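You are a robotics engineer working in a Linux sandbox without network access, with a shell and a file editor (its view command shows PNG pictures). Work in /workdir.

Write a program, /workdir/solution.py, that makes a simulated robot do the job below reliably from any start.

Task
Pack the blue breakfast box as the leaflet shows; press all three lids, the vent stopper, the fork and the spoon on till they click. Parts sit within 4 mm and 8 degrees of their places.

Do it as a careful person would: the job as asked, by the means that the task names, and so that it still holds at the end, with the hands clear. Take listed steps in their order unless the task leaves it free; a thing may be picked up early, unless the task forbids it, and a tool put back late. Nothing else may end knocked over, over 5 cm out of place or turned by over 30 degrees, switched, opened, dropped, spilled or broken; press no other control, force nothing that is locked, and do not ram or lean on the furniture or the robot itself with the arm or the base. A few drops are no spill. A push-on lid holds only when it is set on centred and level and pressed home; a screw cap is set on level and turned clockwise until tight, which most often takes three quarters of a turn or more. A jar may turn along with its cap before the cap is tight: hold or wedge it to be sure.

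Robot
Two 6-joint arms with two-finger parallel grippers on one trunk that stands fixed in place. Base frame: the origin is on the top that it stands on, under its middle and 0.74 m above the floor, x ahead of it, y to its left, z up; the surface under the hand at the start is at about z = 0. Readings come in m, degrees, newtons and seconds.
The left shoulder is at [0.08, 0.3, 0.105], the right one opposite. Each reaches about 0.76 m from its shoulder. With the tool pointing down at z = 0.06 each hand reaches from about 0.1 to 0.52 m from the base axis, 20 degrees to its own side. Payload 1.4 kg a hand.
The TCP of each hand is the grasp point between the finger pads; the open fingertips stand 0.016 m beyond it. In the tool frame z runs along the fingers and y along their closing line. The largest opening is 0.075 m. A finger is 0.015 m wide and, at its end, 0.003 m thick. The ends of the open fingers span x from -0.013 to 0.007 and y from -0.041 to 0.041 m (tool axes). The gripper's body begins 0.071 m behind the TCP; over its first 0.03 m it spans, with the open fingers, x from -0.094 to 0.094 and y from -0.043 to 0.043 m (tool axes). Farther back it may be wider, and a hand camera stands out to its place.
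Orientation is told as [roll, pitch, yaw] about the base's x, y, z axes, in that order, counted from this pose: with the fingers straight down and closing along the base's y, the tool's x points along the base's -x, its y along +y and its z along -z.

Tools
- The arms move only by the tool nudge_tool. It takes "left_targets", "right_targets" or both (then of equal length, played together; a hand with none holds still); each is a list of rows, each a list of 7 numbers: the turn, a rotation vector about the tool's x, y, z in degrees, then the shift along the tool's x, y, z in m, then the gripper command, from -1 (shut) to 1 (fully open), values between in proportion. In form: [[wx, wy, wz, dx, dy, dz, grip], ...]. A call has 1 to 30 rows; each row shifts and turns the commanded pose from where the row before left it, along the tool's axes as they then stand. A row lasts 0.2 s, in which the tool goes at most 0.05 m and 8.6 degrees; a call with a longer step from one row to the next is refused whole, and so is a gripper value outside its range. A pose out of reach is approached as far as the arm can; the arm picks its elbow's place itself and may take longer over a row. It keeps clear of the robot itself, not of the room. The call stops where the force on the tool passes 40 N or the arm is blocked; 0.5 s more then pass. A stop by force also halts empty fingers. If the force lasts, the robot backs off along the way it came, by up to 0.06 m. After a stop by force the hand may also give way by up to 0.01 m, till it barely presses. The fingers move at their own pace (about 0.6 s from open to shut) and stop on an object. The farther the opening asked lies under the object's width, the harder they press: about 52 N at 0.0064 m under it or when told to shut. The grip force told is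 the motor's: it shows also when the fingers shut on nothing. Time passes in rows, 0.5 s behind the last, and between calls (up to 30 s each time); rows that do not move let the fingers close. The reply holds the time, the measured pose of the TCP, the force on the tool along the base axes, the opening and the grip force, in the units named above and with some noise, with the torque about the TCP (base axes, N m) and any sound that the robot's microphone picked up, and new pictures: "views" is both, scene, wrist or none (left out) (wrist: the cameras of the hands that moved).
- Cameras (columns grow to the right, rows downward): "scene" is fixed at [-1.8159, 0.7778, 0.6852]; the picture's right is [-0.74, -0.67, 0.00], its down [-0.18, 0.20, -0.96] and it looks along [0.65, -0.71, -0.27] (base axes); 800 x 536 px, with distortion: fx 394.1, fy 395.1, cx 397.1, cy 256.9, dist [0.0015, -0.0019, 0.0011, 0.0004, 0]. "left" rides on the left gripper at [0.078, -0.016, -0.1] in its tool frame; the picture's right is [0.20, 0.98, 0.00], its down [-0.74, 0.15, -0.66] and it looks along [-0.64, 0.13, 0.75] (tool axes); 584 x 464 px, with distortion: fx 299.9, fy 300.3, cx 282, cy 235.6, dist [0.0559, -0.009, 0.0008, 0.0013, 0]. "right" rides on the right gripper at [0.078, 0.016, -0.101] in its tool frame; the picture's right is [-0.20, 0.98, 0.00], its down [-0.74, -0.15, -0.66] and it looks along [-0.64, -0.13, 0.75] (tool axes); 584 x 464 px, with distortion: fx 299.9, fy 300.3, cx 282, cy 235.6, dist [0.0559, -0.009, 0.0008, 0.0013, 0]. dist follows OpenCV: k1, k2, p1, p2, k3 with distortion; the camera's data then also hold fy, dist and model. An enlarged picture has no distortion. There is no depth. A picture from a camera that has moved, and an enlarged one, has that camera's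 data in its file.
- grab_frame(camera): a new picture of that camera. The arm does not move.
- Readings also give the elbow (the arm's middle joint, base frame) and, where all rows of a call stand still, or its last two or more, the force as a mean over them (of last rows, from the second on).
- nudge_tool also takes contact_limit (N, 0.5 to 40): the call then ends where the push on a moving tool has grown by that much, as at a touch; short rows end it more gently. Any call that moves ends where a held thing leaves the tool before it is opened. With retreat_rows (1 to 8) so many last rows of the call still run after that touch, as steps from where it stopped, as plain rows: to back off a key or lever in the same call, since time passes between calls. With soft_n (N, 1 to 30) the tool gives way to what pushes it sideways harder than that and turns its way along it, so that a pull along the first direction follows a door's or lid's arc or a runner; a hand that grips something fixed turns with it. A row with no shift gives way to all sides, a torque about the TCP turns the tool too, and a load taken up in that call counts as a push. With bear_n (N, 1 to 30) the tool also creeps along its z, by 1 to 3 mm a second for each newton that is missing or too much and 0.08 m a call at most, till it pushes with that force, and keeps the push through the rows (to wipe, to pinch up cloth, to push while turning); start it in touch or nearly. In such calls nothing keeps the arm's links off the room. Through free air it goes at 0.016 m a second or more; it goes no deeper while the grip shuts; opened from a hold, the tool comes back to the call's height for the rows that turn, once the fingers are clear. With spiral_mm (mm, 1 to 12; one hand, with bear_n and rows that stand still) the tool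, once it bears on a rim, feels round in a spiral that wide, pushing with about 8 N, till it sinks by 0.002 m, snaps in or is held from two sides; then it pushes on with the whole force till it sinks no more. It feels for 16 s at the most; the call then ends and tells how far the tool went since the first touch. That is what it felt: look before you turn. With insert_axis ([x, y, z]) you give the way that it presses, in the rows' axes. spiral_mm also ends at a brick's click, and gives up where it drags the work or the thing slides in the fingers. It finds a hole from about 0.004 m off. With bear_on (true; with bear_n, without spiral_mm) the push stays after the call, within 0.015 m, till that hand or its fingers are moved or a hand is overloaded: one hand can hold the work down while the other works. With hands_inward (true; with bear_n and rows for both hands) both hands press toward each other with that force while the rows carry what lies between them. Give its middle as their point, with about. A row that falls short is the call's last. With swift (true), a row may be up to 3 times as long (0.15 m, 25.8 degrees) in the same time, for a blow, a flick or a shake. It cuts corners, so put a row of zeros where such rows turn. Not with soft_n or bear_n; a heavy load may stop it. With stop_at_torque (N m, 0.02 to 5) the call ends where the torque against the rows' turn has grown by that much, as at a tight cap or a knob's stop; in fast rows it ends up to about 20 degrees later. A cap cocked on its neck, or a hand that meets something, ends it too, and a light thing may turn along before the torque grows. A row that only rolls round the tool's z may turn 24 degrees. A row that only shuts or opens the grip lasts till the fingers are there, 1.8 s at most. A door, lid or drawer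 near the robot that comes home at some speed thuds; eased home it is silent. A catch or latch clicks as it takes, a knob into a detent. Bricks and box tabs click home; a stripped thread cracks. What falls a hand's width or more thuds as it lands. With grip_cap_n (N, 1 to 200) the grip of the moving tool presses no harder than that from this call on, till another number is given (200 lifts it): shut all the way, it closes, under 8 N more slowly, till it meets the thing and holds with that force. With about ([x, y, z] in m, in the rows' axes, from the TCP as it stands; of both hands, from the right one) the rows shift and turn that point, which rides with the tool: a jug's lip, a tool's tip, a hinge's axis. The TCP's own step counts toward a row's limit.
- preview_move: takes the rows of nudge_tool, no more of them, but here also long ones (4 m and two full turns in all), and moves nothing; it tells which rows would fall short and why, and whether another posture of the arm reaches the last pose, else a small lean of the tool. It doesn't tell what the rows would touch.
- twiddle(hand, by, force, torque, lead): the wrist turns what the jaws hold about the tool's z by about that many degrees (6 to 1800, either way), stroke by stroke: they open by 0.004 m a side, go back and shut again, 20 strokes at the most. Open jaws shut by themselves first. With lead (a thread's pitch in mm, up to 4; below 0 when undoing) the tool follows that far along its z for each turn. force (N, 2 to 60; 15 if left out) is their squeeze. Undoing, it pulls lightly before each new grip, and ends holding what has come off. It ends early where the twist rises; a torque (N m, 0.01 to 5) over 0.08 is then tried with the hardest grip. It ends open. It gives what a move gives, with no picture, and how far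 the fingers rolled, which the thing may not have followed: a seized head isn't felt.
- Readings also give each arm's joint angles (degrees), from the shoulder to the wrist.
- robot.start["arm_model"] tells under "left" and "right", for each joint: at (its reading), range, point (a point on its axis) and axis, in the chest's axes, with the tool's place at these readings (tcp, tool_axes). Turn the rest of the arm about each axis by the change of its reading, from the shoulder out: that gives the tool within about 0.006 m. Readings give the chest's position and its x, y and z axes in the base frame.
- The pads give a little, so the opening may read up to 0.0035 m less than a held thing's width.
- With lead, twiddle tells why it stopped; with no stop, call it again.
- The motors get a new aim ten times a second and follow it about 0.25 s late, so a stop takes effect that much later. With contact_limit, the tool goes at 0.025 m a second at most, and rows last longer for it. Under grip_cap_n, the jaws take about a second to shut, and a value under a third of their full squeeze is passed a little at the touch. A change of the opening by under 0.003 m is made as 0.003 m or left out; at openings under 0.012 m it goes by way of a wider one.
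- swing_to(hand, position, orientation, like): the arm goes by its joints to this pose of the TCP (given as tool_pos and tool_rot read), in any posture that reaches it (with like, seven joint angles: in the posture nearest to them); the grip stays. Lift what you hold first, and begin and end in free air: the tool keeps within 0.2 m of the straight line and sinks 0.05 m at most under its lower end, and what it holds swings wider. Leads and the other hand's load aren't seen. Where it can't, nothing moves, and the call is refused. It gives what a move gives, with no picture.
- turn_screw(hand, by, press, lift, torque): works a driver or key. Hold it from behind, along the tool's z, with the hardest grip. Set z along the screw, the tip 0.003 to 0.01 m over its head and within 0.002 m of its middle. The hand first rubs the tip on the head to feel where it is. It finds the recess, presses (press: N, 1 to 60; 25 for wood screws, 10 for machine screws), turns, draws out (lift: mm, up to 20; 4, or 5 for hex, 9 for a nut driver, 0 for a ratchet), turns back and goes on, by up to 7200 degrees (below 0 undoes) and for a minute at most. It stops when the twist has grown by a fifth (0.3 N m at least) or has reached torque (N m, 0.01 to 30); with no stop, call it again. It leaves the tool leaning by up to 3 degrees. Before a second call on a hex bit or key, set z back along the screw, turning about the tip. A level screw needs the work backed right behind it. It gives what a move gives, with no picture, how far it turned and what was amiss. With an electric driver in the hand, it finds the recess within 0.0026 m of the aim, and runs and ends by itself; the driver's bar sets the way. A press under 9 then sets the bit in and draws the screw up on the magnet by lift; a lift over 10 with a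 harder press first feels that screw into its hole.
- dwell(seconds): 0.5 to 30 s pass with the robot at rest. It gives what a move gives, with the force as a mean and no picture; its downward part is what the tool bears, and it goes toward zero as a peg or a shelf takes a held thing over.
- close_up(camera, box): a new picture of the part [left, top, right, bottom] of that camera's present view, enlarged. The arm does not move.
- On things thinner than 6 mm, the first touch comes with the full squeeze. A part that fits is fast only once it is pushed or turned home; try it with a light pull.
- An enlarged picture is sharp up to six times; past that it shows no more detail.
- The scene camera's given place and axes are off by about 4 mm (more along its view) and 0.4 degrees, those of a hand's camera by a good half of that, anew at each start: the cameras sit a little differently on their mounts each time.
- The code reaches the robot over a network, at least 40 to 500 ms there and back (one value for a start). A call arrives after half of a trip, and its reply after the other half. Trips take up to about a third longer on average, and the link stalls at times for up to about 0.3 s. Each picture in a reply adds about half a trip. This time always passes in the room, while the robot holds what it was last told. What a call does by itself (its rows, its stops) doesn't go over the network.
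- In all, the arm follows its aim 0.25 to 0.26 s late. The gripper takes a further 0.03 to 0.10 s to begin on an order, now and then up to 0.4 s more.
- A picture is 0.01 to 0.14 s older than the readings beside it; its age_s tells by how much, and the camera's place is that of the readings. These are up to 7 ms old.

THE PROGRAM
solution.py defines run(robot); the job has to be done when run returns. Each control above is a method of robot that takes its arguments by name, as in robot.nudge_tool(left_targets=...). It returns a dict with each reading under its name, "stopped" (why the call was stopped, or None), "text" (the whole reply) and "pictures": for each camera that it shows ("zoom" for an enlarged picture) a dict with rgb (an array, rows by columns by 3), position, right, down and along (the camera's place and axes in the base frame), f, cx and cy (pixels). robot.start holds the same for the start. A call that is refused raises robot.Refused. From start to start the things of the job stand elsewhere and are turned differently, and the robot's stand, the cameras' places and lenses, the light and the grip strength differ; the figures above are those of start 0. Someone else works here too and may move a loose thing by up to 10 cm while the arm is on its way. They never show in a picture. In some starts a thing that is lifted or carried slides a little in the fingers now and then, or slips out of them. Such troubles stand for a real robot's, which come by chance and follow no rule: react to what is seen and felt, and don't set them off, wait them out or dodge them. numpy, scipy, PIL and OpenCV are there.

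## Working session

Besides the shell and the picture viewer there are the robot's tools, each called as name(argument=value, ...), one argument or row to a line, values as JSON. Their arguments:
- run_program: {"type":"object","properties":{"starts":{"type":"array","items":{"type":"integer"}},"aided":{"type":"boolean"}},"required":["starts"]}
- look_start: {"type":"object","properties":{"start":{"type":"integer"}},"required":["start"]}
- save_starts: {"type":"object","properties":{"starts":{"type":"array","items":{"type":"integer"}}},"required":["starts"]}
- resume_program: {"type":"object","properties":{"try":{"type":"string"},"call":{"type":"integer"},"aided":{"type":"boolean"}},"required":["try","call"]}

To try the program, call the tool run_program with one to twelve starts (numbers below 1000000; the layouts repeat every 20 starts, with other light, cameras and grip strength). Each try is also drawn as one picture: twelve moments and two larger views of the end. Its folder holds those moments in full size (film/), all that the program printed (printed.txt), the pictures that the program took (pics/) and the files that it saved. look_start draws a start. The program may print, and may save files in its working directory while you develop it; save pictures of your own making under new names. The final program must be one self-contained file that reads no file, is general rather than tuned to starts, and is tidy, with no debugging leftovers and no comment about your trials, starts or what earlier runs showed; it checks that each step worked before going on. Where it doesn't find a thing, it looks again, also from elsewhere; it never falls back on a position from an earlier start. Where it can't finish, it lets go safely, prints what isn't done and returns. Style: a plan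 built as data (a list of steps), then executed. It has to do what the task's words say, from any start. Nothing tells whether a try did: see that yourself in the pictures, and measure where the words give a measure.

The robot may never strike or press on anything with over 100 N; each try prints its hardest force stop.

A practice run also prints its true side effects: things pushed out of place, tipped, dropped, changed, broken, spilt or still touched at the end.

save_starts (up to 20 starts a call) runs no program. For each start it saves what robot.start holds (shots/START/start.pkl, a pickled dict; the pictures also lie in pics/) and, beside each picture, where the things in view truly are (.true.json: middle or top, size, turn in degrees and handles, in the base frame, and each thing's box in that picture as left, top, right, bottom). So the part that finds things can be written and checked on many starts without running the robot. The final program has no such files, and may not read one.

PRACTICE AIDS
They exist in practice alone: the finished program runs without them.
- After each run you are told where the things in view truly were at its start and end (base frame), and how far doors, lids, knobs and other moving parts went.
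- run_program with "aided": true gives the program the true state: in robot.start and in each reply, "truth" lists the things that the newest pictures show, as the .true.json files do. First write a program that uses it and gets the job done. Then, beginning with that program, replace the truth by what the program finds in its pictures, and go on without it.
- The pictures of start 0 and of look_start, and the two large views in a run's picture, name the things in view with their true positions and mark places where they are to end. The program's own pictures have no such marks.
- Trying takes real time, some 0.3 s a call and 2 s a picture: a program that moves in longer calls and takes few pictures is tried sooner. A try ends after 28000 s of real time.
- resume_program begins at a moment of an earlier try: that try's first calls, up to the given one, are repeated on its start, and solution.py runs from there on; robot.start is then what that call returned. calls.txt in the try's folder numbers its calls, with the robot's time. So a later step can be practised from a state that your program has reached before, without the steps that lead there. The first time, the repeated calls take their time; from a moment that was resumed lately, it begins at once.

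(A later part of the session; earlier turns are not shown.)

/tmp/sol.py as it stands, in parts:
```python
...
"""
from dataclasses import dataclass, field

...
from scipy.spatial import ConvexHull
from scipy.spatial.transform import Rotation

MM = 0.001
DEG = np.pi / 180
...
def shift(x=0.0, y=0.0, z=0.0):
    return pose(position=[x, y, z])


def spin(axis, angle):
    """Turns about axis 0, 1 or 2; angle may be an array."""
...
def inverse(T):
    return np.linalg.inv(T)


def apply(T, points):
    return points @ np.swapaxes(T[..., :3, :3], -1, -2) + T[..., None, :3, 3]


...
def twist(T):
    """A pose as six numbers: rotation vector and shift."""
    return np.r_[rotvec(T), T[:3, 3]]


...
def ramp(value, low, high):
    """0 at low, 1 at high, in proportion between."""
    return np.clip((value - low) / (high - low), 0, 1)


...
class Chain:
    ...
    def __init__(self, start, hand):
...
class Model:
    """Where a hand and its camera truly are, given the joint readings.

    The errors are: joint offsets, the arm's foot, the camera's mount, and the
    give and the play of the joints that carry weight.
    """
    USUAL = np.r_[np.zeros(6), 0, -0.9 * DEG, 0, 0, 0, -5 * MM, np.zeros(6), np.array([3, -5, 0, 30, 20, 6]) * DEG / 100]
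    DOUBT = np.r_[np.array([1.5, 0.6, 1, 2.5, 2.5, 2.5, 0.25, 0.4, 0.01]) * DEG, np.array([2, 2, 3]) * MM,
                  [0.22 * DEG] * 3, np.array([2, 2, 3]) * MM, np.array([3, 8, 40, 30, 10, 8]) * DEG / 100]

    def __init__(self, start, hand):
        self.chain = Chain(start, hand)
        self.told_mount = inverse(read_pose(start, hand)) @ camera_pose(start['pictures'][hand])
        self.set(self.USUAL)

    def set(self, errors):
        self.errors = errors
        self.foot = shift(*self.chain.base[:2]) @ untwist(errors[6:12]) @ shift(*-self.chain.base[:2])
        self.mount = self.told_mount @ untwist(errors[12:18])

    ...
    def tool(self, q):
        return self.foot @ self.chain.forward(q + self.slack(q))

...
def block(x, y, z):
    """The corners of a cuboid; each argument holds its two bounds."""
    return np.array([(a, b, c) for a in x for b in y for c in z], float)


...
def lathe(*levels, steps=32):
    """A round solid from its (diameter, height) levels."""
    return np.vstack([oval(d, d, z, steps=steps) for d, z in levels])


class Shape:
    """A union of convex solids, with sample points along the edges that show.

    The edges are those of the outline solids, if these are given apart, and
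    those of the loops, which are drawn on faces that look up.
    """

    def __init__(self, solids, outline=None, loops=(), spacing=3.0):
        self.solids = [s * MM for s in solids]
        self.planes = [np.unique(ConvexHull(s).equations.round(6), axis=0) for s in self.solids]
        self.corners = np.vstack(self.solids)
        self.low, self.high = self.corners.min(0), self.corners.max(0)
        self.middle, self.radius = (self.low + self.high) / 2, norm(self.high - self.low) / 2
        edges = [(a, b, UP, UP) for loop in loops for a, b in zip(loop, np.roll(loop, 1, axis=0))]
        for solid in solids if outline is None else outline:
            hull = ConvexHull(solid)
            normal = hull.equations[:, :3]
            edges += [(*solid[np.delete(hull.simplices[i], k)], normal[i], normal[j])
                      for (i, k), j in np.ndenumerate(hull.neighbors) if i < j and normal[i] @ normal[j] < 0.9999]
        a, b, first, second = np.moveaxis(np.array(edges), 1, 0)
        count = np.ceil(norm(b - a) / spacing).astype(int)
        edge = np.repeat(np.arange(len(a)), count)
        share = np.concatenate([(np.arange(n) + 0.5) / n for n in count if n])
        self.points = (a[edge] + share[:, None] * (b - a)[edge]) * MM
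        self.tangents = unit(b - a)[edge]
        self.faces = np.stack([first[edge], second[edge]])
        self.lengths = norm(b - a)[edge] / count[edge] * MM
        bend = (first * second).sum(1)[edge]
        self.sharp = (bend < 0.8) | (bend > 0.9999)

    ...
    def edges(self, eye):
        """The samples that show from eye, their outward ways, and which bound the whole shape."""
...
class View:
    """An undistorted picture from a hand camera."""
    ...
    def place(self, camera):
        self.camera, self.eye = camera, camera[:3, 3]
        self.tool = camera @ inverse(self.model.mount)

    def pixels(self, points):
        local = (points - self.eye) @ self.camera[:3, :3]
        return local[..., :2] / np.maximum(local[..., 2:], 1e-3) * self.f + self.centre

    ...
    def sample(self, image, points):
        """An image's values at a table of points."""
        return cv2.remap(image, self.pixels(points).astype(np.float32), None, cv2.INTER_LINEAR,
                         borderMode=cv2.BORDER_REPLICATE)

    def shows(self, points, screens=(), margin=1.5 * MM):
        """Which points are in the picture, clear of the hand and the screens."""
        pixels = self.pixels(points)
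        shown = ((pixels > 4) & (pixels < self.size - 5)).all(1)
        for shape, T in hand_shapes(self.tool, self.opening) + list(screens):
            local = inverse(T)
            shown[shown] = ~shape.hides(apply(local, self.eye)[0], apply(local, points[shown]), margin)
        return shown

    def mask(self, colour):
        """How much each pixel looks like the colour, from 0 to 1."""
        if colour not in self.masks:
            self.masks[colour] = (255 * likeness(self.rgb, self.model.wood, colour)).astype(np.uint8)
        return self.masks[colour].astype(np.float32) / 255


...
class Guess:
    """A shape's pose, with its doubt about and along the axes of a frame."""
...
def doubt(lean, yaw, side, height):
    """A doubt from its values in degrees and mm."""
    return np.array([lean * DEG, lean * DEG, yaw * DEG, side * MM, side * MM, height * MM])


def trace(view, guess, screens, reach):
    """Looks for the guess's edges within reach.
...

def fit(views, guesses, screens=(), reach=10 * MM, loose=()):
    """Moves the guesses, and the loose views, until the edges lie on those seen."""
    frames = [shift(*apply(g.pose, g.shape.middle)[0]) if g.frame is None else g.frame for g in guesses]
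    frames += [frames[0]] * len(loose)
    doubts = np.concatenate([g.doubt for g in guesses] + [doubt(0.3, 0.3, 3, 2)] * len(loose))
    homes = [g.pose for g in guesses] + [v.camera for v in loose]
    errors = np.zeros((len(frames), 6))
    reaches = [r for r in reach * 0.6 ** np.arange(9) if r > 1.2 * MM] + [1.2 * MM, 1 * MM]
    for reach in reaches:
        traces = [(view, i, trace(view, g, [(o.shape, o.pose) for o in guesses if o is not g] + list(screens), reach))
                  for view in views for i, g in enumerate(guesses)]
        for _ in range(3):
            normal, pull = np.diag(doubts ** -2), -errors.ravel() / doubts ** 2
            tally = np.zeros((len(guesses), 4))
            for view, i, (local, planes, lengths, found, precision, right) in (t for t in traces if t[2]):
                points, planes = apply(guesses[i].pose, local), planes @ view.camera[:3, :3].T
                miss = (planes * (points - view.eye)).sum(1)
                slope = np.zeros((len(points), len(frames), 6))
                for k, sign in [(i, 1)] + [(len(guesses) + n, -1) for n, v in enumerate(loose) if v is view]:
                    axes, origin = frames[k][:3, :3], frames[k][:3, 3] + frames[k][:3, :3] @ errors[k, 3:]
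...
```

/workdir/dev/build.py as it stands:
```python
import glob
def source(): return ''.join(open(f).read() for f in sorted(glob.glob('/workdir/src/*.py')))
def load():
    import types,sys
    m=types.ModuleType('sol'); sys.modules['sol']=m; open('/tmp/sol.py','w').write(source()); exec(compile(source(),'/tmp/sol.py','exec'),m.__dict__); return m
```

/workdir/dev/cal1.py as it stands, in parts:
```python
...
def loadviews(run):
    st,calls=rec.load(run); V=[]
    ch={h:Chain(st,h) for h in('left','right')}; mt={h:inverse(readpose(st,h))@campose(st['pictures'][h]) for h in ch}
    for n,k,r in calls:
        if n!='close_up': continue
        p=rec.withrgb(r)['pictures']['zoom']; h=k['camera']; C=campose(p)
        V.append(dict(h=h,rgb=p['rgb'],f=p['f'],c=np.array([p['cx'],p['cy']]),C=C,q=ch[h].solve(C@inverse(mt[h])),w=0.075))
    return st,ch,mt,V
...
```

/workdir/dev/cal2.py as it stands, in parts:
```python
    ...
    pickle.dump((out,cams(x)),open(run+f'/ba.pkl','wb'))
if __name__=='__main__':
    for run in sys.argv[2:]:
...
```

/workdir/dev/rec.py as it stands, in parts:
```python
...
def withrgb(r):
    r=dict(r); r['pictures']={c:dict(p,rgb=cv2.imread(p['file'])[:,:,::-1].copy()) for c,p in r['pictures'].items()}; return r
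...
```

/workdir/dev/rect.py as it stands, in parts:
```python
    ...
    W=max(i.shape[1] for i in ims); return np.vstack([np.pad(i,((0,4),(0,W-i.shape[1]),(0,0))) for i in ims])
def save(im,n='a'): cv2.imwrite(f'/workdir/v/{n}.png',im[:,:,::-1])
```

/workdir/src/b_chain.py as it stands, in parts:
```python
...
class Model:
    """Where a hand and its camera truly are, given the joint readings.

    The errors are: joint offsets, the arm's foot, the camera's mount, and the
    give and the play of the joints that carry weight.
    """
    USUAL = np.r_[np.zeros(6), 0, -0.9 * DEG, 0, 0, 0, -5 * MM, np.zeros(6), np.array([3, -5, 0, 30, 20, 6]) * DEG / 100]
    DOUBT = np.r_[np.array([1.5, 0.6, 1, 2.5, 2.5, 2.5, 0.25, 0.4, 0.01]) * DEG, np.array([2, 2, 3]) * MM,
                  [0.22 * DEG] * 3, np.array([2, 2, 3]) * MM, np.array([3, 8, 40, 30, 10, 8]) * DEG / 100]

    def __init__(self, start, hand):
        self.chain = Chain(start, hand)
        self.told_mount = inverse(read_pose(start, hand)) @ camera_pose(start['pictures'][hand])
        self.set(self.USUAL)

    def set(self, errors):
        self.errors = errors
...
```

View /workdir/v/a.png

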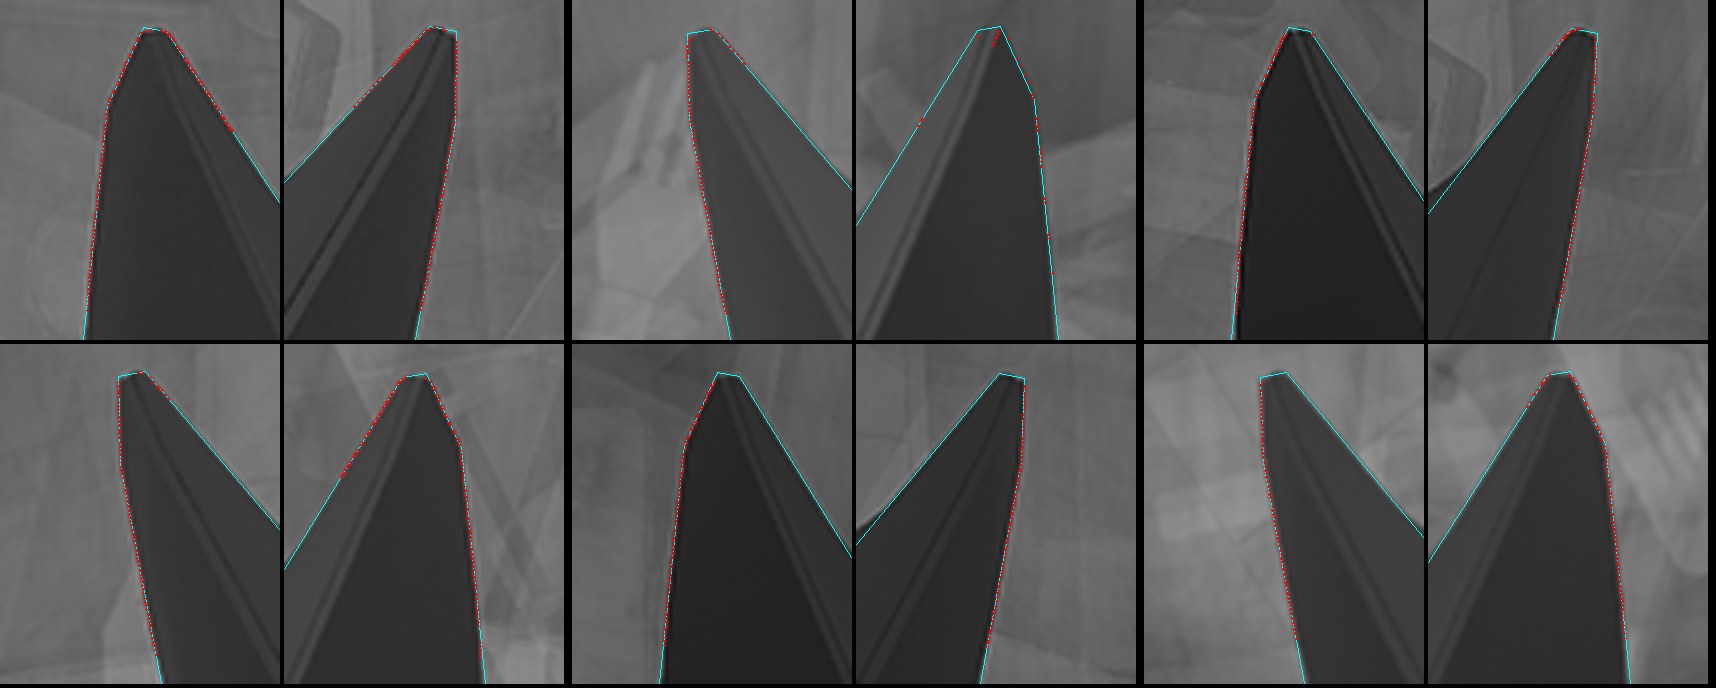

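```bash
cd /workdir; cat > src/f_calib.py <<'E'


# --------------------------------------------------------------- calibration

def grain(view):
    """Features of the wood: their places on the table, their rays and their descriptors."""
    size, step = 720, 1 * MM
    corner = view.eye[:2] + 0.12 * view.camera[:2, 2] - size * step / 2
    to_rays = inverse(view.camera)[:3] @ [[step, 0, corner[0]], [0, step, corner[1]], [0, 0, 0], [0, 0, 1]]
    to_pixels = np.array([[view.f, 0, view.centre[0]], [0, view.f, view.centre[1]], [0, 0, 1]]) @ to_rays
    wood = cv2.erode(is_wood(cv2.GaussianBlur(view.rgb, (0, 0), 2)).astype(np.float32), np.ones((5, 5)))
    grey, wood = (cv2.warpPerspective(image, to_pixels, (size, size), flags=cv2.INTER_CUBIC | cv2.WARP_INVERSE_MAP)
                  for image in (np.log(view.rgb.sum(2, dtype=np.float32) + 10), wood))
    rows, columns = np.ogrid[:size, :size]
    wood = ((wood > 0.9) & (to_rays[2, 0] * columns + to_rays[2, 1] * rows + to_rays[2, 2] > 0.05)).astype(np.float32)
    grey -= cv2.GaussianBlur(grey * wood, (0, 0), 8) / (cv2.GaussianBlur(wood, (0, 0), 8) + 1e-4)
    keys, descriptors = cv2.SIFT_create(1200, contrastThreshold=0.01, edgeThreshold=14).detectAndCompute(
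        np.clip(128 + 700 * grey * wood, 0, 255).astype(np.uint8), cv2.erode(wood, np.ones((7, 7))).astype(np.uint8))
    spots = np.array([k.pt for k in keys]).reshape(-1, 2)
    rays = np.c_[spots, np.ones(len(spots))] @ to_rays.T
    return spots * step + corner, rays / rays[:, 2:], descriptors


def common_grain(views):
    """Spots of the table seen twice: the numbers of the two views and the two rays."""
    features, matcher, pairs = [grain(view) for view in views], cv2.BFMatcher(), []
    for (i, first), (j, second) in combinations(enumerate(features), 2):
        near = cdist(first[0], second[0]) < 0.08
        if near.sum() < 100:
            continue
        best = matcher.knnMatch(first[2], second[2], k=2, mask=near.astype(np.uint8))
        both = np.array([(m[0].queryIdx, m[0].trainIdx) for m in best
                         if len(m) == 2 and m[0].distance < 0.8 * m[1].distance])
        if len(both) >= 16:
            agree = cv2.findHomography(first[0][both[:, 0]], second[0][both[:, 1]], cv2.RANSAC, 1.2 * MM)[1]
            both = both[agree.ravel() > 0]
        if len(both) >= 16:
            pairs += [(i, j, first[1][a], second[1][b]) for a, b in both[::1 + len(both) // 40]]
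    return [np.array(column) for column in zip(*pairs)]


def mount_by_fingers(views):
    """The mount's error as the open fingertips show it, and the root of its weight."""
    view = copy(views[0])
    view.rgb, view.masks = np.mean([v.rgb for v in views], axis=0).astype(np.uint8), {}
    tips = Guess(FINGERTIPS, 'dark', view.tool, Model.DOUBT[12:18], view.camera)
    fit([view], [tips], reach=7 * MM, hand=False)
    mount = inverse(tips.pose) @ view.camera
    weight = np.linalg.inv(tips.covariance) - np.diag(tips.doubt ** -2 * 0.999)
    return twist(inverse(view.model.told_mount) @ mount), np.linalg.cholesky(weight).T * (tips.match > 0.3)


def calibrate(sets):
    """Fits each arm's model to its set of views, so that all agree on the table's grain."""
    views, models = sum(sets, []), [own[0].model for own in sets]
    for model, own in zip(models, sets):
        colours = np.vstack([v.rgb[::4, ::4].reshape(-1, 3) for v in own])
        model.wood = np.median(colours[is_wood(colours)], axis=0)
    fingers = [mount_by_fingers(own) for own in sets]
    first, second, first_rays, second_rays = common_grain(views) or [np.zeros(0, int)] * 2 + [np.zeros((0, 3))] * 2
    count = len(models) * len(Model.USUAL)

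    def cameras(x):
        for model, errors in zip(models, x[:count].reshape(len(models), -1)):
            model.set(Model.USUAL + Model.DOUBT * errors)
        T = np.concatenate([m.tool(np.array([v.q for v in own])) @ m.mount for m, own in zip(models, sets)])
        own = x[count:].reshape(-1, 6) * doubt(0.08, 0.1, 0.4, 0.4)
        T[:, :3, :3] = Rotation.from_rotvec(own[:, :3]).as_matrix() @ T[:, :3, :3]
        T[:, :3, 3] += own[:, 3:]
        return T

    def misses(x):
        T = cameras(x)
        ways = np.einsum('nij,nj->ni', T[first, :3, :3], first_rays)
        spots = T[first, :3, 3] - ways * T[first, 2, 3:] / ways[:, 2:]
        seen = np.einsum('nji,nj->ni', T[second, :3, :3], spots - T[second, :3, 3])
        miss = (seen / seen[:, 2:] - second_rays)[:, :2].ravel() / 0.0015
        mounts = [root @ (m.errors[12:18] - mount) for m, (mount, root) in zip(models, fingers)]
        return np.concatenate([miss / (1 + miss ** 2 / 4) ** 0.33, x, *mounts])

    x = least_squares(misses, np.zeros(count + 6 * len(views)), max_nfev=30, ftol=1e-4).x
    for view, camera in zip(views, cameras(x)):
        view.place(camera)
    return np.bincount(np.r_[first, second], minlength=len(views))
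E
sed -i 's/^from dataclasses import dataclass, field/from copy import copy\nfrom dataclasses import dataclass, field\nfrom itertools import combinations, product/; s/^from scipy.spatial.transform/from scipy.spatial.distance import cdist\nfrom scipy.spatial.transform/' src/a_geom.py
python - <<'E'
s=open('/workdir/src/e_view.py').read()
s=s.replace('''        """Which points are in the picture, clear of the hand and the screens."""''','''        """Which points are in the picture and clear of the screens, given as (shape, pose)."""''')
s=s.replace("for shape, T in hand_shapes(self.tool, self.opening) + list(screens):","for shape, T in screens:")
s=s.replace("def shows(self, points, screens=(), margin","def shows(self, points, screens, margin")
s=s.replace("    def mask(self, colour):","    def hand(self):\n        return hand_shapes(self.tool, self.opening)\n\n    def mask(self, colour):")
s=s.replace("reach=10 * MM, loose=()):","reach=10 * MM, loose=(), hand=True):")
s=s.replace("""        traces = [(view, i, trace(view, g, [(o.shape, o.pose) for o in guesses if o is not g] + list(screens), reach))
                  for view in views for i, g in enumerate(guesses)]
""","""        traces = []
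        for view, (i, guess) in product(views, enumerate(guesses)):
            others = [(g.shape, g.pose) for g in guesses if g is not guess] + (view.hand() if hand else [])
            traces.append((view, i, trace(view, guess, others + list(screens), reach)))
""")
open('/workdir/src/e_view.py','w').write(s)
s=open('/workdir/src/b_chain.py').read()
s=s.replace("[0.22 * DEG] * 3, np.array([2, 2, 3]) * MM","[0.2 * DEG] * 3, np.array([1.8, 1.8, 3.5]) * MM")
open('/workdir/src/b_chain.py','w').write(s)
s=open('/workdir/src/c_shape.py').read()
s=s.replace("def __init__(self, solids, outline=None, loops=(), spacing=3.0):","def __init__(self, solids, outline=None, loops=(), spacing=3.0, keep=None):")
s=s.replace("        a, b, first, second = np.moveaxis(np.array(edges), 1, 0)\n","        a, b, first, second = np.moveaxis(np.array([e for e in edges if not keep or keep(e[0], e[1])]), 1, 0)\n")
s=s.replace("which are drawn on faces that look up.","which are drawn on faces that look up; keep picks among them by their ends.")
open('/workdir/src/c_shape.py','w').write(s)
E
cat > src/d_parts.py <<'E'


FINGER = [np.array([(7, 0, 16), (-5, 0, 16), (7, 3, 16), (-5, 3, 16), (7, 0, -60), (7, 26, -60), (-76, 0, -60), (-76, 26, -60)], float)]
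FINGERS = [Shape([s * [1, side, 1] for s in FINGER], spacing=1.5) for side in (1, -1)]
PALM = Shape([block((-62, 10), (-78, 78), (-95, -58))])
TIP = np.vstack([block((-5.6, 5.55), (37.5, 40.25), [14.75]), block((-27.6, 5.8), (37.6, 44.5), [-10.25])])
FINGERTIPS = Shape([TIP, TIP * [1, -1, 1]], spacing=1.0, keep=lambda a, b: max(a[2], b[2]) > 0)


def hand_shapes(tool, opening):
    return [(FINGERS[0], tool @ shift(y=opening / 2)), (FINGERS[1], tool @ shift(y=-opening / 2)), (PALM, tool)]


def is_wood(rgb):
    red, green, blue = np.moveaxis(rgb.astype(np.float32) + 1, -1, 0)
    return (red > 1.2 * blue) & (red < 2.6 * blue) & (green > 0.55 * red) & (green < 0.92 * red) & (red > 50)


def likeness(rgb, wood, colour):
    return ramp(rgb.mean(-1) / wood.mean(), 0.8, 0.45)
E
cd dev; cat > base.py <<'E'
import os; os.environ['OMP_NUM_THREADS']=os.environ['OPENBLAS_NUM_THREADS']='1'
import sys,pickle,time,glob,json
import numpy as np,cv2
cv2.setNumThreads(1)
import build,rec; S=build.load()
from sol import *
np.set_printoptions(precision=2,suppress=True,linewidth=200)
SURV=(0,1,2,3,4,5,6,8,9,10,13,15); HANDS=('left','right'); U6=np.r_[[DEG]*3,[MM]*3]
def hcat(ims):
    H=max(i.shape[0] for i in ims); return np.hstack([np.pad(i,((0,H-i.shape[0]),(0,4),(0,0))) for i in ims])
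def vcat(ims):
    W=max(i.shape[1] for i in ims); return np.vstack([np.pad(i,((0,4),(0,W-i.shape[1]),(0,0))) for i in ims])
def grid(ims,n): return vcat([hcat(ims[i:i+n]) for i in range(0,len(ims),n)])
def save(im,n='a'): cv2.imwrite(f'/workdir/v/{n}.png',im[:,:,::-1])
def survey(s,redo=False):
    run=f'/workdir/runs/008_start{s}'; st,calls=rec.load(run); M={h:Model(st,h) for h in HANDS}
    V=[View(M[k['camera']],rec.withrgb(r)['pictures']['zoom'],0.075) for n,k,r in calls if n=='close_up']
    if redo or not os.path.exists(run+'/cal.pkl'):
        t=time.time(); cnt=calibrate([V[:8],V[8:]]); print(s,cnt,'%.1fs'%(time.time()-t))
        pickle.dump(([(m.errors,m.wood) for m in M.values()],[v.camera for v in V]),open(run+'/cal.pkl','wb'))
    E,C=pickle.load(open(run+'/cal.pkl','rb'))
    for m,(e,w) in zip(M.values(),E): m.set(e); m.wood=w
    for v,c in zip(V,C): v.place(c)
    return M,V
def truth(s):
    out={}
    for f in glob.glob(f'/workdir/shots/{s}/pics/*.true.json'):
        for t in json.load(open(f))['things']: out[(t['name'],tuple(t['centre']))]=t
    return list(out.values())
def draw(view,items,k=1,crop=None,screens=()):
    im=view.rgb; x0=y0=0
    if crop is not None:
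        p=view.pixels(crop); x0,y0=np.clip(p.min(0)-8,0,view.size-10).astype(int); x1,y1=np.clip(p.max(0)+8,10,view.size).astype(int); im=im[y0:max(y1,y0+9),x0:max(x1,x0+9)]
        if k>20: k=k/max(im.shape[:2])
    im=cv2.resize(im,None,fx=k,fy=k,interpolation=cv2.INTER_CUBIC)
    for sh,T in items:
        i,o,outer=sh.edges(apply(inverse(T),view.eye)[0]); P=apply(T,sh.points[i]); ok=view.shows(P,list(screens))
        for p,u in zip((view.pixels(P[ok])-[x0,y0]+0.5)*k-0.5,outer[ok]): cv2.circle(im,(int(p[0]*8),int(p[1]*8)),7,(0,255,255) if u else (255,0,255),-1,cv2.LINE_AA,3)
    return im
E
cat > t1.py <<'E'
from base import *
for s in map(int,sys.argv[1:]):
    M,V=survey(s,True)
    for m in M.values(): e=m.errors; print('  ',e[:6]/DEG,e[6:12]/U6,e[12:18]/U6,e[18:]/DEG,m.wood)
E
(python t1.py 0 1 2 3 4 5 > /tmp/a.txt & python t1.py 6 8 9 10 13 15 > /tmp/b.txt; wait); cat /tmp/a.txt /tmp/b.txt
```

```text
0 [130 124 155 215 212 210 181 121 112  97 102 222 163 194 250  84] 4.6s
   [-1.6   0.49 -0.45  1.61 -1.69 -0.33] [ 0.13 -1.04 -0.   -0.33 -2.01 -4.08] [-0.23  0.09  0.1   1.08  2.66  5.32] [ 0.02 -0.06  0.01  0.52  0.22  0.09] [139. 108.  83.]
   [-0.52  0.13 -0.28  4.    1.96  2.45] [ 0.27 -0.56 -0.    0.33  2.01 -6.3 ] [-0.21 -0.15  0.06  0.31 -0.52  0.45] [ 0.01 -0.04  0.2   0.35  0.16  0.08] [179. 142. 111.]
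1 [114 106  39 197 168 189 189 102 113 118 104 154 156 167 139 115] 5.1s
   [-1.23  0.23 -0.06  2.92 -2.31 -3.  ] [-0.03 -1.19 -0.   -0.28  0.01 -7.34] [ 0.04 -0.09 -0.05  0.22 -0.1   2.32] [ 0.04 -0.05  0.4   0.51  0.21  0.1 ] [165. 125.  92.]
   [-0.4   0.29 -0.34  4.9  -1.19  1.33] [ 0.05 -0.87 -0.    0.28 -0.01 -7.37] [ 0.   -0.26 -0.1   3.76 -1.23  5.57] [ 0.04 -0.06  0.35  0.53  0.26  0.09] [133. 110.  88.]
2 [132 135 173 249 261 273 224 133  93 128  75 202 196 223 290  71] 4.7s
   [-1.17  0.21  0.07  0.25 -0.62 -0.54] [-0.05 -1.11 -0.   -0.36 -0.66 -3.28] [-0.11  0.18  0.34 -3.93  2.18 -5.15] [ 0.04 -0.03 -0.14  0.25  0.17  0.04] [132. 110.  87.]
   [-0.98  0.26 -0.26  2.58 -0.57  1.65] [ 0.11 -1.06 -0.    0.36  0.66 -6.29] [ 0.01 -0.09  0.17  0.35 -2.62  3.54] [ 0.04 -0.04  0.28  0.09  0.19  0.03] [160. 132. 105.]
3 [122 144 145 198 193 242 197 117  92  66  39 164 147 185 188  67] 4.7s
   [-2.21  0.89 -0.53 -2.66 -1.53 -0.5 ] [-0.37 -1.35 -0.   -0.86  0.79 -1.7 ] [-0.09  0.3   0.01  0.15  0.18 -3.15] [ 0.02 -0.05 -0.36  0.52  0.35  0.07] [155. 118.  85.]
   [-2.34  0.45  0.02  1.53 -2.79  0.35] [-0.29 -1.32 -0.    0.86 -0.79 -4.05] [ 0.02  0.05  0.15  2.03  1.31 -4.21] [ 0.05 -0.04  0.25  0.47  0.21  0.09] [166. 132. 103.]
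4 [127 111  69 186 155 199 259 113 156 138 194 272 187 249 186 129] 4.2s
   [-1.32  0.28 -0.59 -2.85 -0.39  0.98] [-0.31 -0.85 -0.   -0.42 -4.17 -2.32] [ 0.2  -0.01  0.   -0.9   1.91  1.42] [ 0.04 -0.07 -0.24  0.53  0.28  0.07] [140. 115.  85.]
   [-1.05  0.08 -0.44 -0.23  0.42 -5.46] [ 0.12 -0.87 -0.    0.42  4.17 -3.64] [-0.29 -0.18  0.05  2.05 -1.23 -3.15] [ 0.03 -0.05  0.29  0.42  0.25  0.07] [164. 136. 101.]
5 [123 140 151 246 241 270 235 127  82 137 150 197 237 268 294  58] 4.8s
   [-0.77  0.23 -0.38  0.08 -1.11 -1.9 ] [-0.22 -0.98 -0.   -0.2   0.04 -3.92] [ 0.06  0.21  0.08  0.64 -2.35 -0.52] [ 0.04 -0.05 -0.05  0.41  0.25  0.07] [154. 127.  98.]
   [-0.34  0.83  0.04  0.1  -1.03 -0.97] [ 0.1  -1.54 -0.    0.2  -0.04 -3.38] [ 0.07 -0.04  0.15  1.42 -0.49  1.08] [ 0.03 -0.04  0.07  0.43  0.19  0.08] [166. 143. 115.]
6 [ 87 129 123 172 190 266 180  39  77  70 178  87 139 180 159  76] 4.8s
   [-1.06 -0.19 -0.2  -2.69 -0.24  0.01] [-0.06 -0.77 -0.   -0.38  0.44 -3.63] [ 0.08 -0.22 -0.28  1.2  -0.5  -1.5 ] [ 0.03 -0.06 -0.54  0.44  0.25  0.06] [161. 129.  99.]
   [-1.05  0.11  0.4  -0.97 -0.24  3.09] [-0.15 -1.28 -0.    0.38 -0.44 -1.21] [-0.16 -0.15 -0.29 -0.89  0.27 -0.34] [ 0.05 -0.04 -0.26  0.18  0.24  0.04] [177. 141. 110.]
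8 [ 99 122  88 125 126 144 129 117  88 132  84 176 194 221 195  60] 5.2s
   [ 2.27 -0.16 -0.    5.94  1.24 -1.55] [-0.42 -0.82  0.    0.7  -0.64 -9.22] [-0.01  0.2   0.17  1.41  0.98  1.29] [ 0.01 -0.04  0.37  0.33  0.36  0.04] [143. 112.  83.]
   [2.   0.16 0.1  0.58 0.9  2.75] [ 0.1  -1.21  0.   -0.7   0.64 -4.47] [-0.15  0.16 -0.03 -0.32  1.24  2.84] [ 0.05 -0.05 -0.27  0.15  0.19  0.04] [105.  87.  69.]
9 [128 144 126 201 228 229 222 134  83  81  35 183 194 184 181  51] 5.0s
   [ 0.24  0.19  0.49  2.2   2.15 -2.52] [-0.02 -1.13  0.    0.19  1.03 -4.38] [ 0.3   0.11  0.11 -1.52 -0.43  1.27] [ 0.04 -0.04  0.19  0.29  0.23  0.06] [156. 127.  94.]
   [ 0.74  0.29 -0.23  3.03  1.67  1.58] [ 0.27 -0.96  0.   -0.19 -1.03 -5.91] [-0.12 -0.27 -0.03  0.93 -1.76  0.81] [ 0.04 -0.05  0.31  0.37  0.2   0.07] [163. 133. 100.]
10 [116 131 105 211 158 195 176 115  23  79  39 161 160 118 102  37] 5.1s
   [-1.71  0.16 -0.75 -0.49 -0.06 -2.95] [-0.08 -0.94 -0.   -0.47  1.53 -5.14] [-0.09  0.18  0.18 -1.23  0.44  2.68] [ 0.04 -0.05 -0.25  0.55  0.2   0.08] [177. 137. 101.]
   [-0.89  0.31 -0.48  3.21  1.64  1.27] [-0.21 -0.88 -0.    0.47 -1.53 -4.86] [-0.12 -0.03 -0.06  1.44  2.89 -0.87] [ 0.02 -0.06  0.33  0.29  0.17  0.06] [158. 125.  99.]
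13 [ 75  57  66 201 165 209 193  49 135 138 145 155 182 185 132 109] 4.3s
   [ 1.08 -0.1   0.28  2.42 -1.17  2.21] [-0.   -0.72  0.    0.4  -1.82 -4.27] [-0.18 -0.02  0.   -2.33  2.02 -0.13] [ 0.08 -0.02  0.48  0.48  0.09  0.1 ] [163. 139. 108.]
   [ 1.28 -0.01  0.52 -0.72  0.02  0.92] [ 0.04 -0.77  0.   -0.4   1.82 -1.2 ] [ 0.22  0.02  0.   -0.48 -1.32 -5.52] [ 0.04 -0.04 -0.16  0.6   0.2   0.11] [156. 126.  99.]
15 [103 136 185 247 226 255 190 114 114 122 100 226 191 241 233 101] 4.5s
   [-0.13  0.07 -0.63  2.5   0.37  1.36] [-0.08 -0.65 -0.    0.05 -1.58 -6.19] [-0.03 -0.01 -0.08  0.42  1.66 -4.74] [ 0.02 -0.03 -0.    0.45  0.18  0.08] [141. 111.  82.]
   [ 0.49 -0.09 -0.27  2.55  1.19 -1.17] [-0.05 -0.39  0.   -0.05  1.58 -4.65] [ 0.02 -0.03  0.29  2.63 -0.3  -2.04] [ 0.03 -0.03  0.33  0.59  0.16  0.11] [167. 136. 105.]
```

```bash
cd /workdir; python - <<'E'
s=open('/workdir/src/b_chain.py').read()
s=s.replace("np.array([3, -5, 0, 30, 20, 6])","np.array([4, -4, 20, 40, 21, 7])").replace("np.array([3, 8, 40, 30, 10, 8])","np.array([2, 5, 20, 20, 7, 5])").replace("[1.5, 0.6, 1, 2.5, 2.5, 2.5, 0.25, 0.4, 0.01]","[1.5, 0.6, 0.8, 3, 2.5, 2.5, 0.25, 0.4, 0.01]")
open('/workdir/src/b_chain.py','w').write(s)
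E
cd dev; cat > s7.py <<'E'
from base import *
def undist(p):
    if 'dist' not in p or p['dist'] is None: return p
    K=np.array([[p['f'],0,p['cx']],[0,p['fy'],p['cy']],[0,0,1]]); K2=K.copy(); K2[1,1]=p['f']
    return dict(p,rgb=cv2.undistort(p['rgb'],K,np.array(p['dist']),None,K2))
D5=pickle.load(open('../runs/005_start7/log.pkl','rb')); M={h:Model(D5['start'],h) for h in HANDS}
if not os.path.exists('../runs/005_start7/cal.pkl'):
    sets=[[View(M[h],undist(l['pic']),0.075) for l in D5['log'] if l['h']==h] for h in HANDS]; print(calibrate(sets))
    pickle.dump([(m.errors,m.wood) for m in M.values()],open('../runs/005_start7/cal.pkl','wb'))
for m,(e,w) in zip(M.values(),pickle.load(open('../runs/005_start7/cal.pkl','rb'))): m.set(e); m.wood=w
def views(run): return [View(M[l['h']],undist(l['pic']),l['read'][l['h']+'_width']) for l in pickle.load(open(f'../runs/{run}_start7/log.pkl','rb'))['log']]
def rectify(v,T,o,a,b,ra,rb,s,step=10):
    us,vs=np.meshgrid(np.arange(ra[0],ra[1],1/s),np.arange(rb[0],rb[1],1/s))
    im=v.sample(v.rgb,apply(T,(np.array(o)+us[...,None]*np.array(a)+vs[...,None]*np.array(b))*MM)); ov=im.copy()
    for u in range(int(np.ceil(ra[0]/step))*step,ra[1],step):
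        x=int(round((u-ra[0])*s)); cv2.line(ov,(x,0),(x,im.shape[0]),(255,255,0),1); cv2.putText(im,str(u),(x+1,10),0,0.4,(255,0,255),1)
    for w in range(int(np.ceil(rb[0]/step))*step,rb[1],step):
        y=int(round((w-rb[0])*s)); cv2.line(ov,(0,y),(im.shape[1],y),(255,255,0),1); cv2.putText(im,str(w),(1,y-1),0,0.4,(255,0,255),1)
    return cv2.addWeighted(im,0.75,ov,0.25,0)
if __name__=='__main__':
    for m in M.values(): e=m.errors; print('  ',e[:6]/DEG,e[6:12]/U6,e[12:18]/U6,e[18:]/DEG,m.wood)
    for t in truth(7): print(t['name'],t['centre'],t.get('yaw'),t.get('tilt'),t.get('handles',''))
    A,B=views('006'),views('007'); L=shift(0.404,-0.225,0.01)@spin(2,-90*DEG)
    c=[t for t in truth(7) if t['name']=='box lid'][0]['centre']; L=shift(c[0],c[1],0.01)@spin(2,-90*DEG)
    save(vcat([rectify(B[6],L,(0,0,12),(1,0,0),(0,-1,0),(-110,110),(-75,75),5),rectify(A[17],L,(0,0,12),(1,0,0),(0,-1,0),(-110,110),(-75,75),5)]))
E
python s7.py
```

```text
[807 392 563 901 843 870 654 473 601 747 607 884 775 855 688 872 126 589 353 695 374 656 751 700 638 668 530 791 777 783 638 545]
   [-0.92 -0.25  0.28 -3.63 -0.94  3.02] [ 0.06 -0.47 -0.   -0.46 -2.49 -1.39] [-0.03 -0.17  0.09  0.92  1.02  5.43] [ 0.02 -0.04  0.24  0.53  0.21  0.05] [189. 158. 129.]
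   [-1.71 -0.8   1.11 -2.59 -2.54 -1.98] [-0.26 -0.62 -0.    0.46  2.49 -3.26] [-0.35 -0.21  0.25 -0.36  0.47 -0.29] [ 0.04 -0.02  0.17  0.01  0.2   0.04] [196. 154. 124.]
blue breakfast box [0.305, 0.029, 0.028] -91.0 0 
long divider [0.404, 0.228, 0.033] -90.0 0 
short divider [0.259, 0.23, 0.033] 0.0 0 
green dip pot [0.436, 0.117, 0.018] 69.0 0 
red dip pot [0.234, 0.395, 0.028] -90.0 0 
toasted sandwich [0.404, 0.295, 0.026] -135.0 0 
toasted sandwich [0.344, 0.469, 0.026] -10.0 0 
green pot lid [0.314, 0.31, 0.015] -90.0 0 
red pot lid [0.039, 0.113, 0.005] -37.0 0 
box lid [0.404, -0.225, 0.026] -90.0 0 
orange vent stopper [0.165, -0.153, 0.009] 146.0 0 
orange fork [0.234, -0.209, 0.023] -90.0 0 
orange spoon [0.294, -0.208, 0.023] -90.0 0 
grey packing board [0.344, 0.335, 0.013] -90.0 0 
black packing board [0.344, -0.255, 0.009] -90.0 0 
napkin [0.326, -0.52, 0.024] None None 
```

View /workdir/v/a.png

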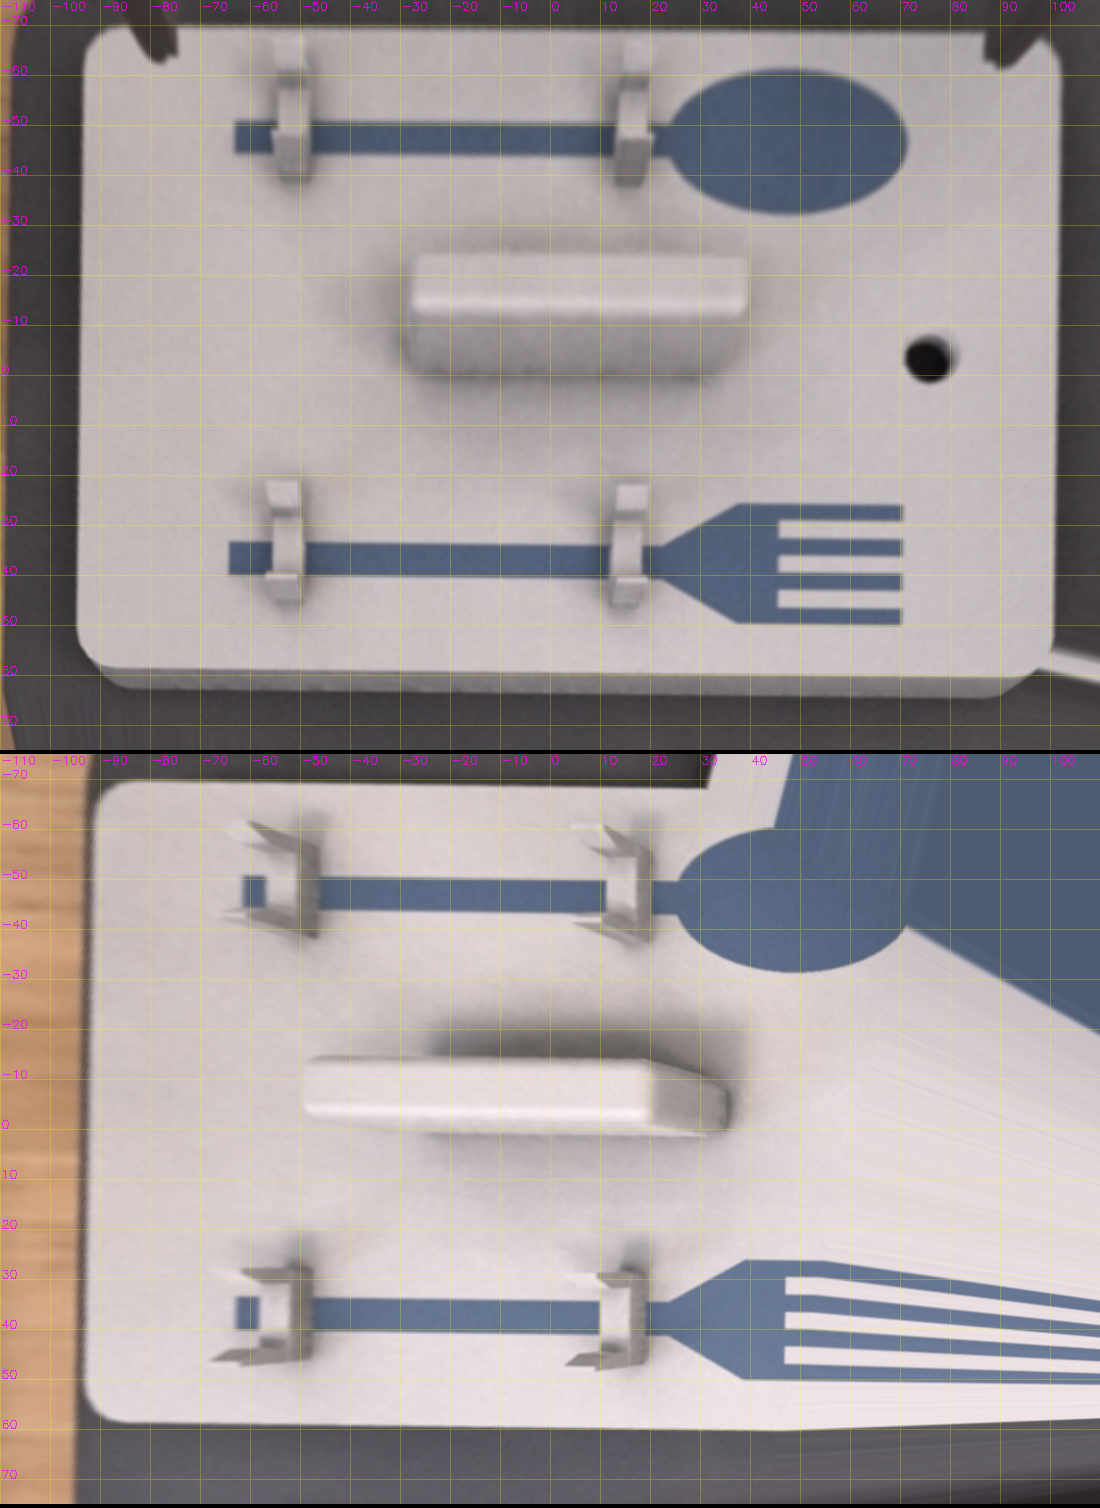

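```bash
cd /workdir/dev; cat > colstat.py <<'E'
from base import *
names={'blue breakfast box':'box','long divider':'div','short divider':'div','green dip pot':'green','red dip pot':'red','toasted sandwich':'toast','green pot lid':'green','red pot lid':'red','box lid':'lid','orange vent stopper':'orange','orange fork':'orange','orange spoon':'orange'}
out={}
for s in SURV:
    M,V=survey(s); items=[]
    for t in truth(s):
        if 'size' not in t: continue
        sx,sy,sz=np.array(t['size'])*500; T=shift(*t['centre'])@spin(2,t['yaw']*DEG); n=t['name']
        if 'board' in n: items.append((n[:4]+'b',Shape([block((-145,145),(-145,145),(-sz,10-sz))]),T,0)); continue
        if n not in names: continue
        sol_=lathe((2*sx,-sz),(2*sx,sz)) if ('pot' in n or 'stop' in n) else block((-sx,sx),(-sy,sy),(-sz,sz))
        if n=='box lid': sol_=block((-sx,sx),(-sy,sy),(-sz,10-sz))
        if 'fork' in n or 'spoon' in n: sol_=block((-sx,sx-20),(-5,5),(-sz,sz))
        items.append((names[n] if t['tilt']<5 else 'x',Shape([sol_]),T,1))
    for v in V:
        lab=np.zeros(v.rgb.shape[:2],np.uint8); ids={}
        def hull(sh,T):
            P=apply(T,sh.corners); m=np.zeros_like(lab)
            if (((P-v.eye)@v.camera[:3,2])>0.02).all(): cv2.fillConvexPoly(m,cv2.convexHull(v.pixels(P).astype(np.int32)),1)
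            return m
        ms=[hull(sh,T) for n,sh,T,o in items]; occ=sum(cv2.dilate(m,np.ones((13,13))) for m,i in zip(ms,items) if i[3])
        hand=sum(hull(sh,T) for sh,T in v.hand()[:2]); hand[330:]=1; hand=cv2.dilate(hand,np.ones((15,15)))
        f=v.rgb.astype(np.float32)
        for m,(n,sh,T,o) in zip(ms,items):
            k=(cv2.erode(m,np.ones((9,9)))>0)&(occ==o)&(hand==0); out.setdefault(n,[]).append(np.c_[f[k],np.tile(v.model.wood,(k.sum(),1))][::1+k.sum()//300])
        ys,xs=np.mgrid[:462,:584]; r=v.rays(np.c_[xs.ravel(),ys.ravel()])@v.camera[:3,:3].T; P=(v.eye-r*(v.eye[2]/r[:,2:])).reshape(462,584,3)
        k=(P[...,0]>0.14)&(P[...,0]<0.44)&(P[...,1]>-0.38)&(P[...,1]<0.6)&(occ==0)&(hand==0)&(cv2.dilate(sum(ms),np.ones((19,19)))==0)
        out.setdefault('wood',[]).append(np.c_[f[k],np.tile(v.model.wood,(k.sum(),1))][::1+k.sum()//600])
out={k:np.vstack(x) for k,x in out.items()}; pickle.dump(out,open('/tmp/col.pkl','wb'))
cols=dict(wood=(140,90,40),greyb=(130,130,130),blacb=(0,0,0),lid=(0,200,200),div=(255,0,255),box=(0,0,255),green=(0,180,0),red=(255,0,0),orange=(255,140,0),toast=(200,200,0))
A=np.full((800,900,3),255,np.uint8); B=A.copy(); rng=np.random.default_rng(0)
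for k,c in cols.items():
    x=out[k][rng.choice(len(out[k]),3500)]; l=np.log((x[:,:3]+4)/(x[:,3:]+4)); a=l[:,0]-l[:,1]; b=l[:,1]-l[:,2]; i=np.log((x[:,:3].sum(1)+12)/(x[:,3:].sum(1)+12))
    for u,w,z in zip(a,b,i): cv2.circle(A,(int(450+u*300),int(500-w*300)),1,c,-1); cv2.circle(B,(int(400+(u*0.5+w)*300),int(250-z*300)),1,c,-1)
for t in np.arange(-2,2,0.25):
    for im,x0,y0 in((A,450,500),(B,400,250)):
        cv2.putText(im,'%.2f'%t,(int(x0+t*300),790),0,0.4,0); cv2.putText(im,'%.2f'%t,(2,int(y0-t*300)),0,0.4,0); cv2.line(im,(int(x0+t*300),0),(int(x0+t*300),800),(200,200,200)); cv2.line(im,(0,int(y0-t*300)),(900,int(y0-t*300)),(200,200,200))
save(hcat([A,B]))
E
python colstat.py
```

```text
(no output)
```

View /workdir/v/a.png

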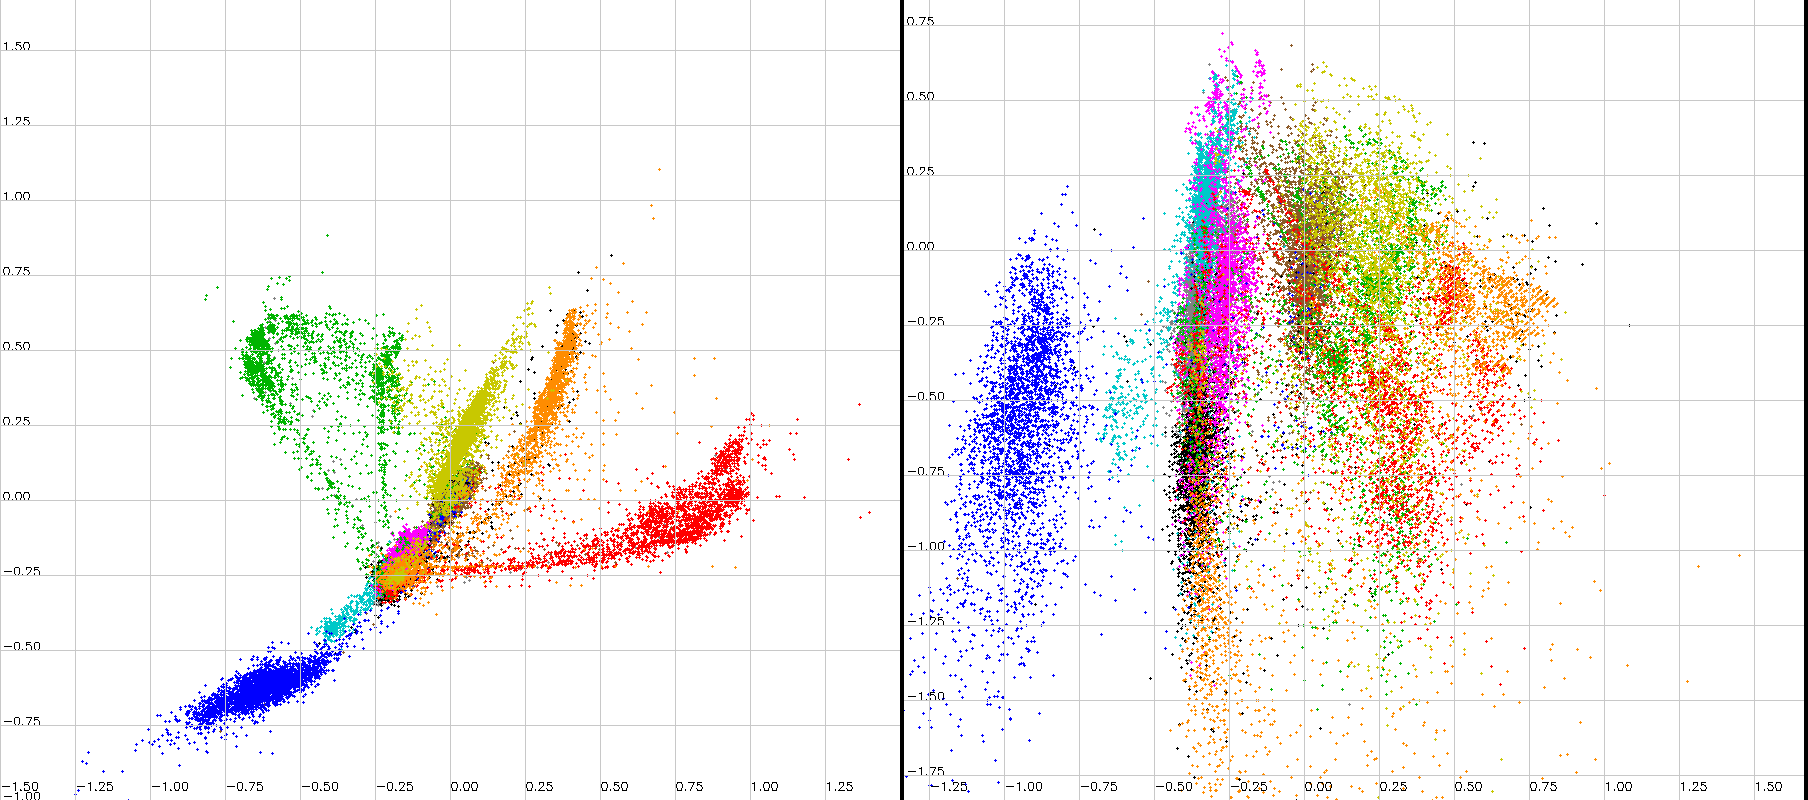

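```bash
cd /workdir; python - <<'E'
s=open('/workdir/src/d_parts.py').read()
i=s.index('def is_wood'); open('/workdir/src/d_parts.py','w').write(s[:i].rstrip()+'\n')
open('/workdir/src/d_tint.py','w').write('''

# ------------------------------------------------------------------- colours

'''+s[i:s.index('def likeness')]+'''def likeness(rgb, wood, colour):
    """How much each pixel looks like the colour, judged against the wood in the same camera."""
    r, g, b = np.moveaxis(np.log((cv2.GaussianBlur(rgb, (0, 0), 0.7) + np.float32(4)) / np.float32(wood + 4)), -1, 0)
    red, yellow, light = r - g, g - b, g
    warm, hue = red + yellow, yellow - red
    if colour == 'dark':
        return ramp(light, -0.2, -0.8)
    if colour == 'blue':
        return ramp(warm, -0.75, -1.0)
    if colour == 'print':
        return ramp(warm, -0.55, -0.7) * ramp(light, -1.2, -0.8)
    if colour == 'pale':
        return ramp(warm, -0.12, -0.25) * ramp(warm, -1.05, -0.9) * ramp(light - np.minimum(warm + 0.5, 0) * 2, -0.55, -0.2)
    if colour == 'cream':
        return ramp(warm, -0.08, -0.18) * ramp(warm, -0.7, -0.5) * ramp(hue + 0.2 * light, -0.1, -0.02)
    if colour == 'green':
        return ramp(hue, 0.3, 0.55) * ramp(red, -0.08, -0.18)
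    if colour == 'red':
        return ramp(hue, -0.3, -0.55)
    orange = ramp(red - 0.35 * yellow, 0.08, 0.15) * ramp(red, 0.08, 0.18)
    if colour == 'orange':
        return orange * ramp(hue, -0.38, -0.22)
    return ramp(hue, 0.04, 0.12) * ramp(yellow, -0.06, 0.04) * ramp(red, -0.35, -0.25) * (1 - orange)
''')
E
cd dev; cat > t2.py <<'E'
from base import *
cols=dict(blue=(0,0,255),pale=(0,110,110),cream=(255,0,145),green=(0,255,0),red=(255,0,0),orange=(255,128,0),toast=(255,255,0))
ims=[]
for s,i in eval(sys.argv[1]):
    M,V=survey(s); v=V[i]; m=sum(v.mask(c)[...,None]*k for c,k in cols.items())
    ims+= [cv2.resize(x[:330],None,fx=0.8,fy=0.8,interpolation=cv2.INTER_AREA) for x in(v.rgb,np.clip(m,0,255).astype(np.uint8))]
save(grid(ims,4))
E
python t2.py "[(0,6),(1,6),(3,3),(4,2),(8,6),(10,3),(13,6),(6,14),(8,11),(15,14)]"
```

```text
(no output)
```

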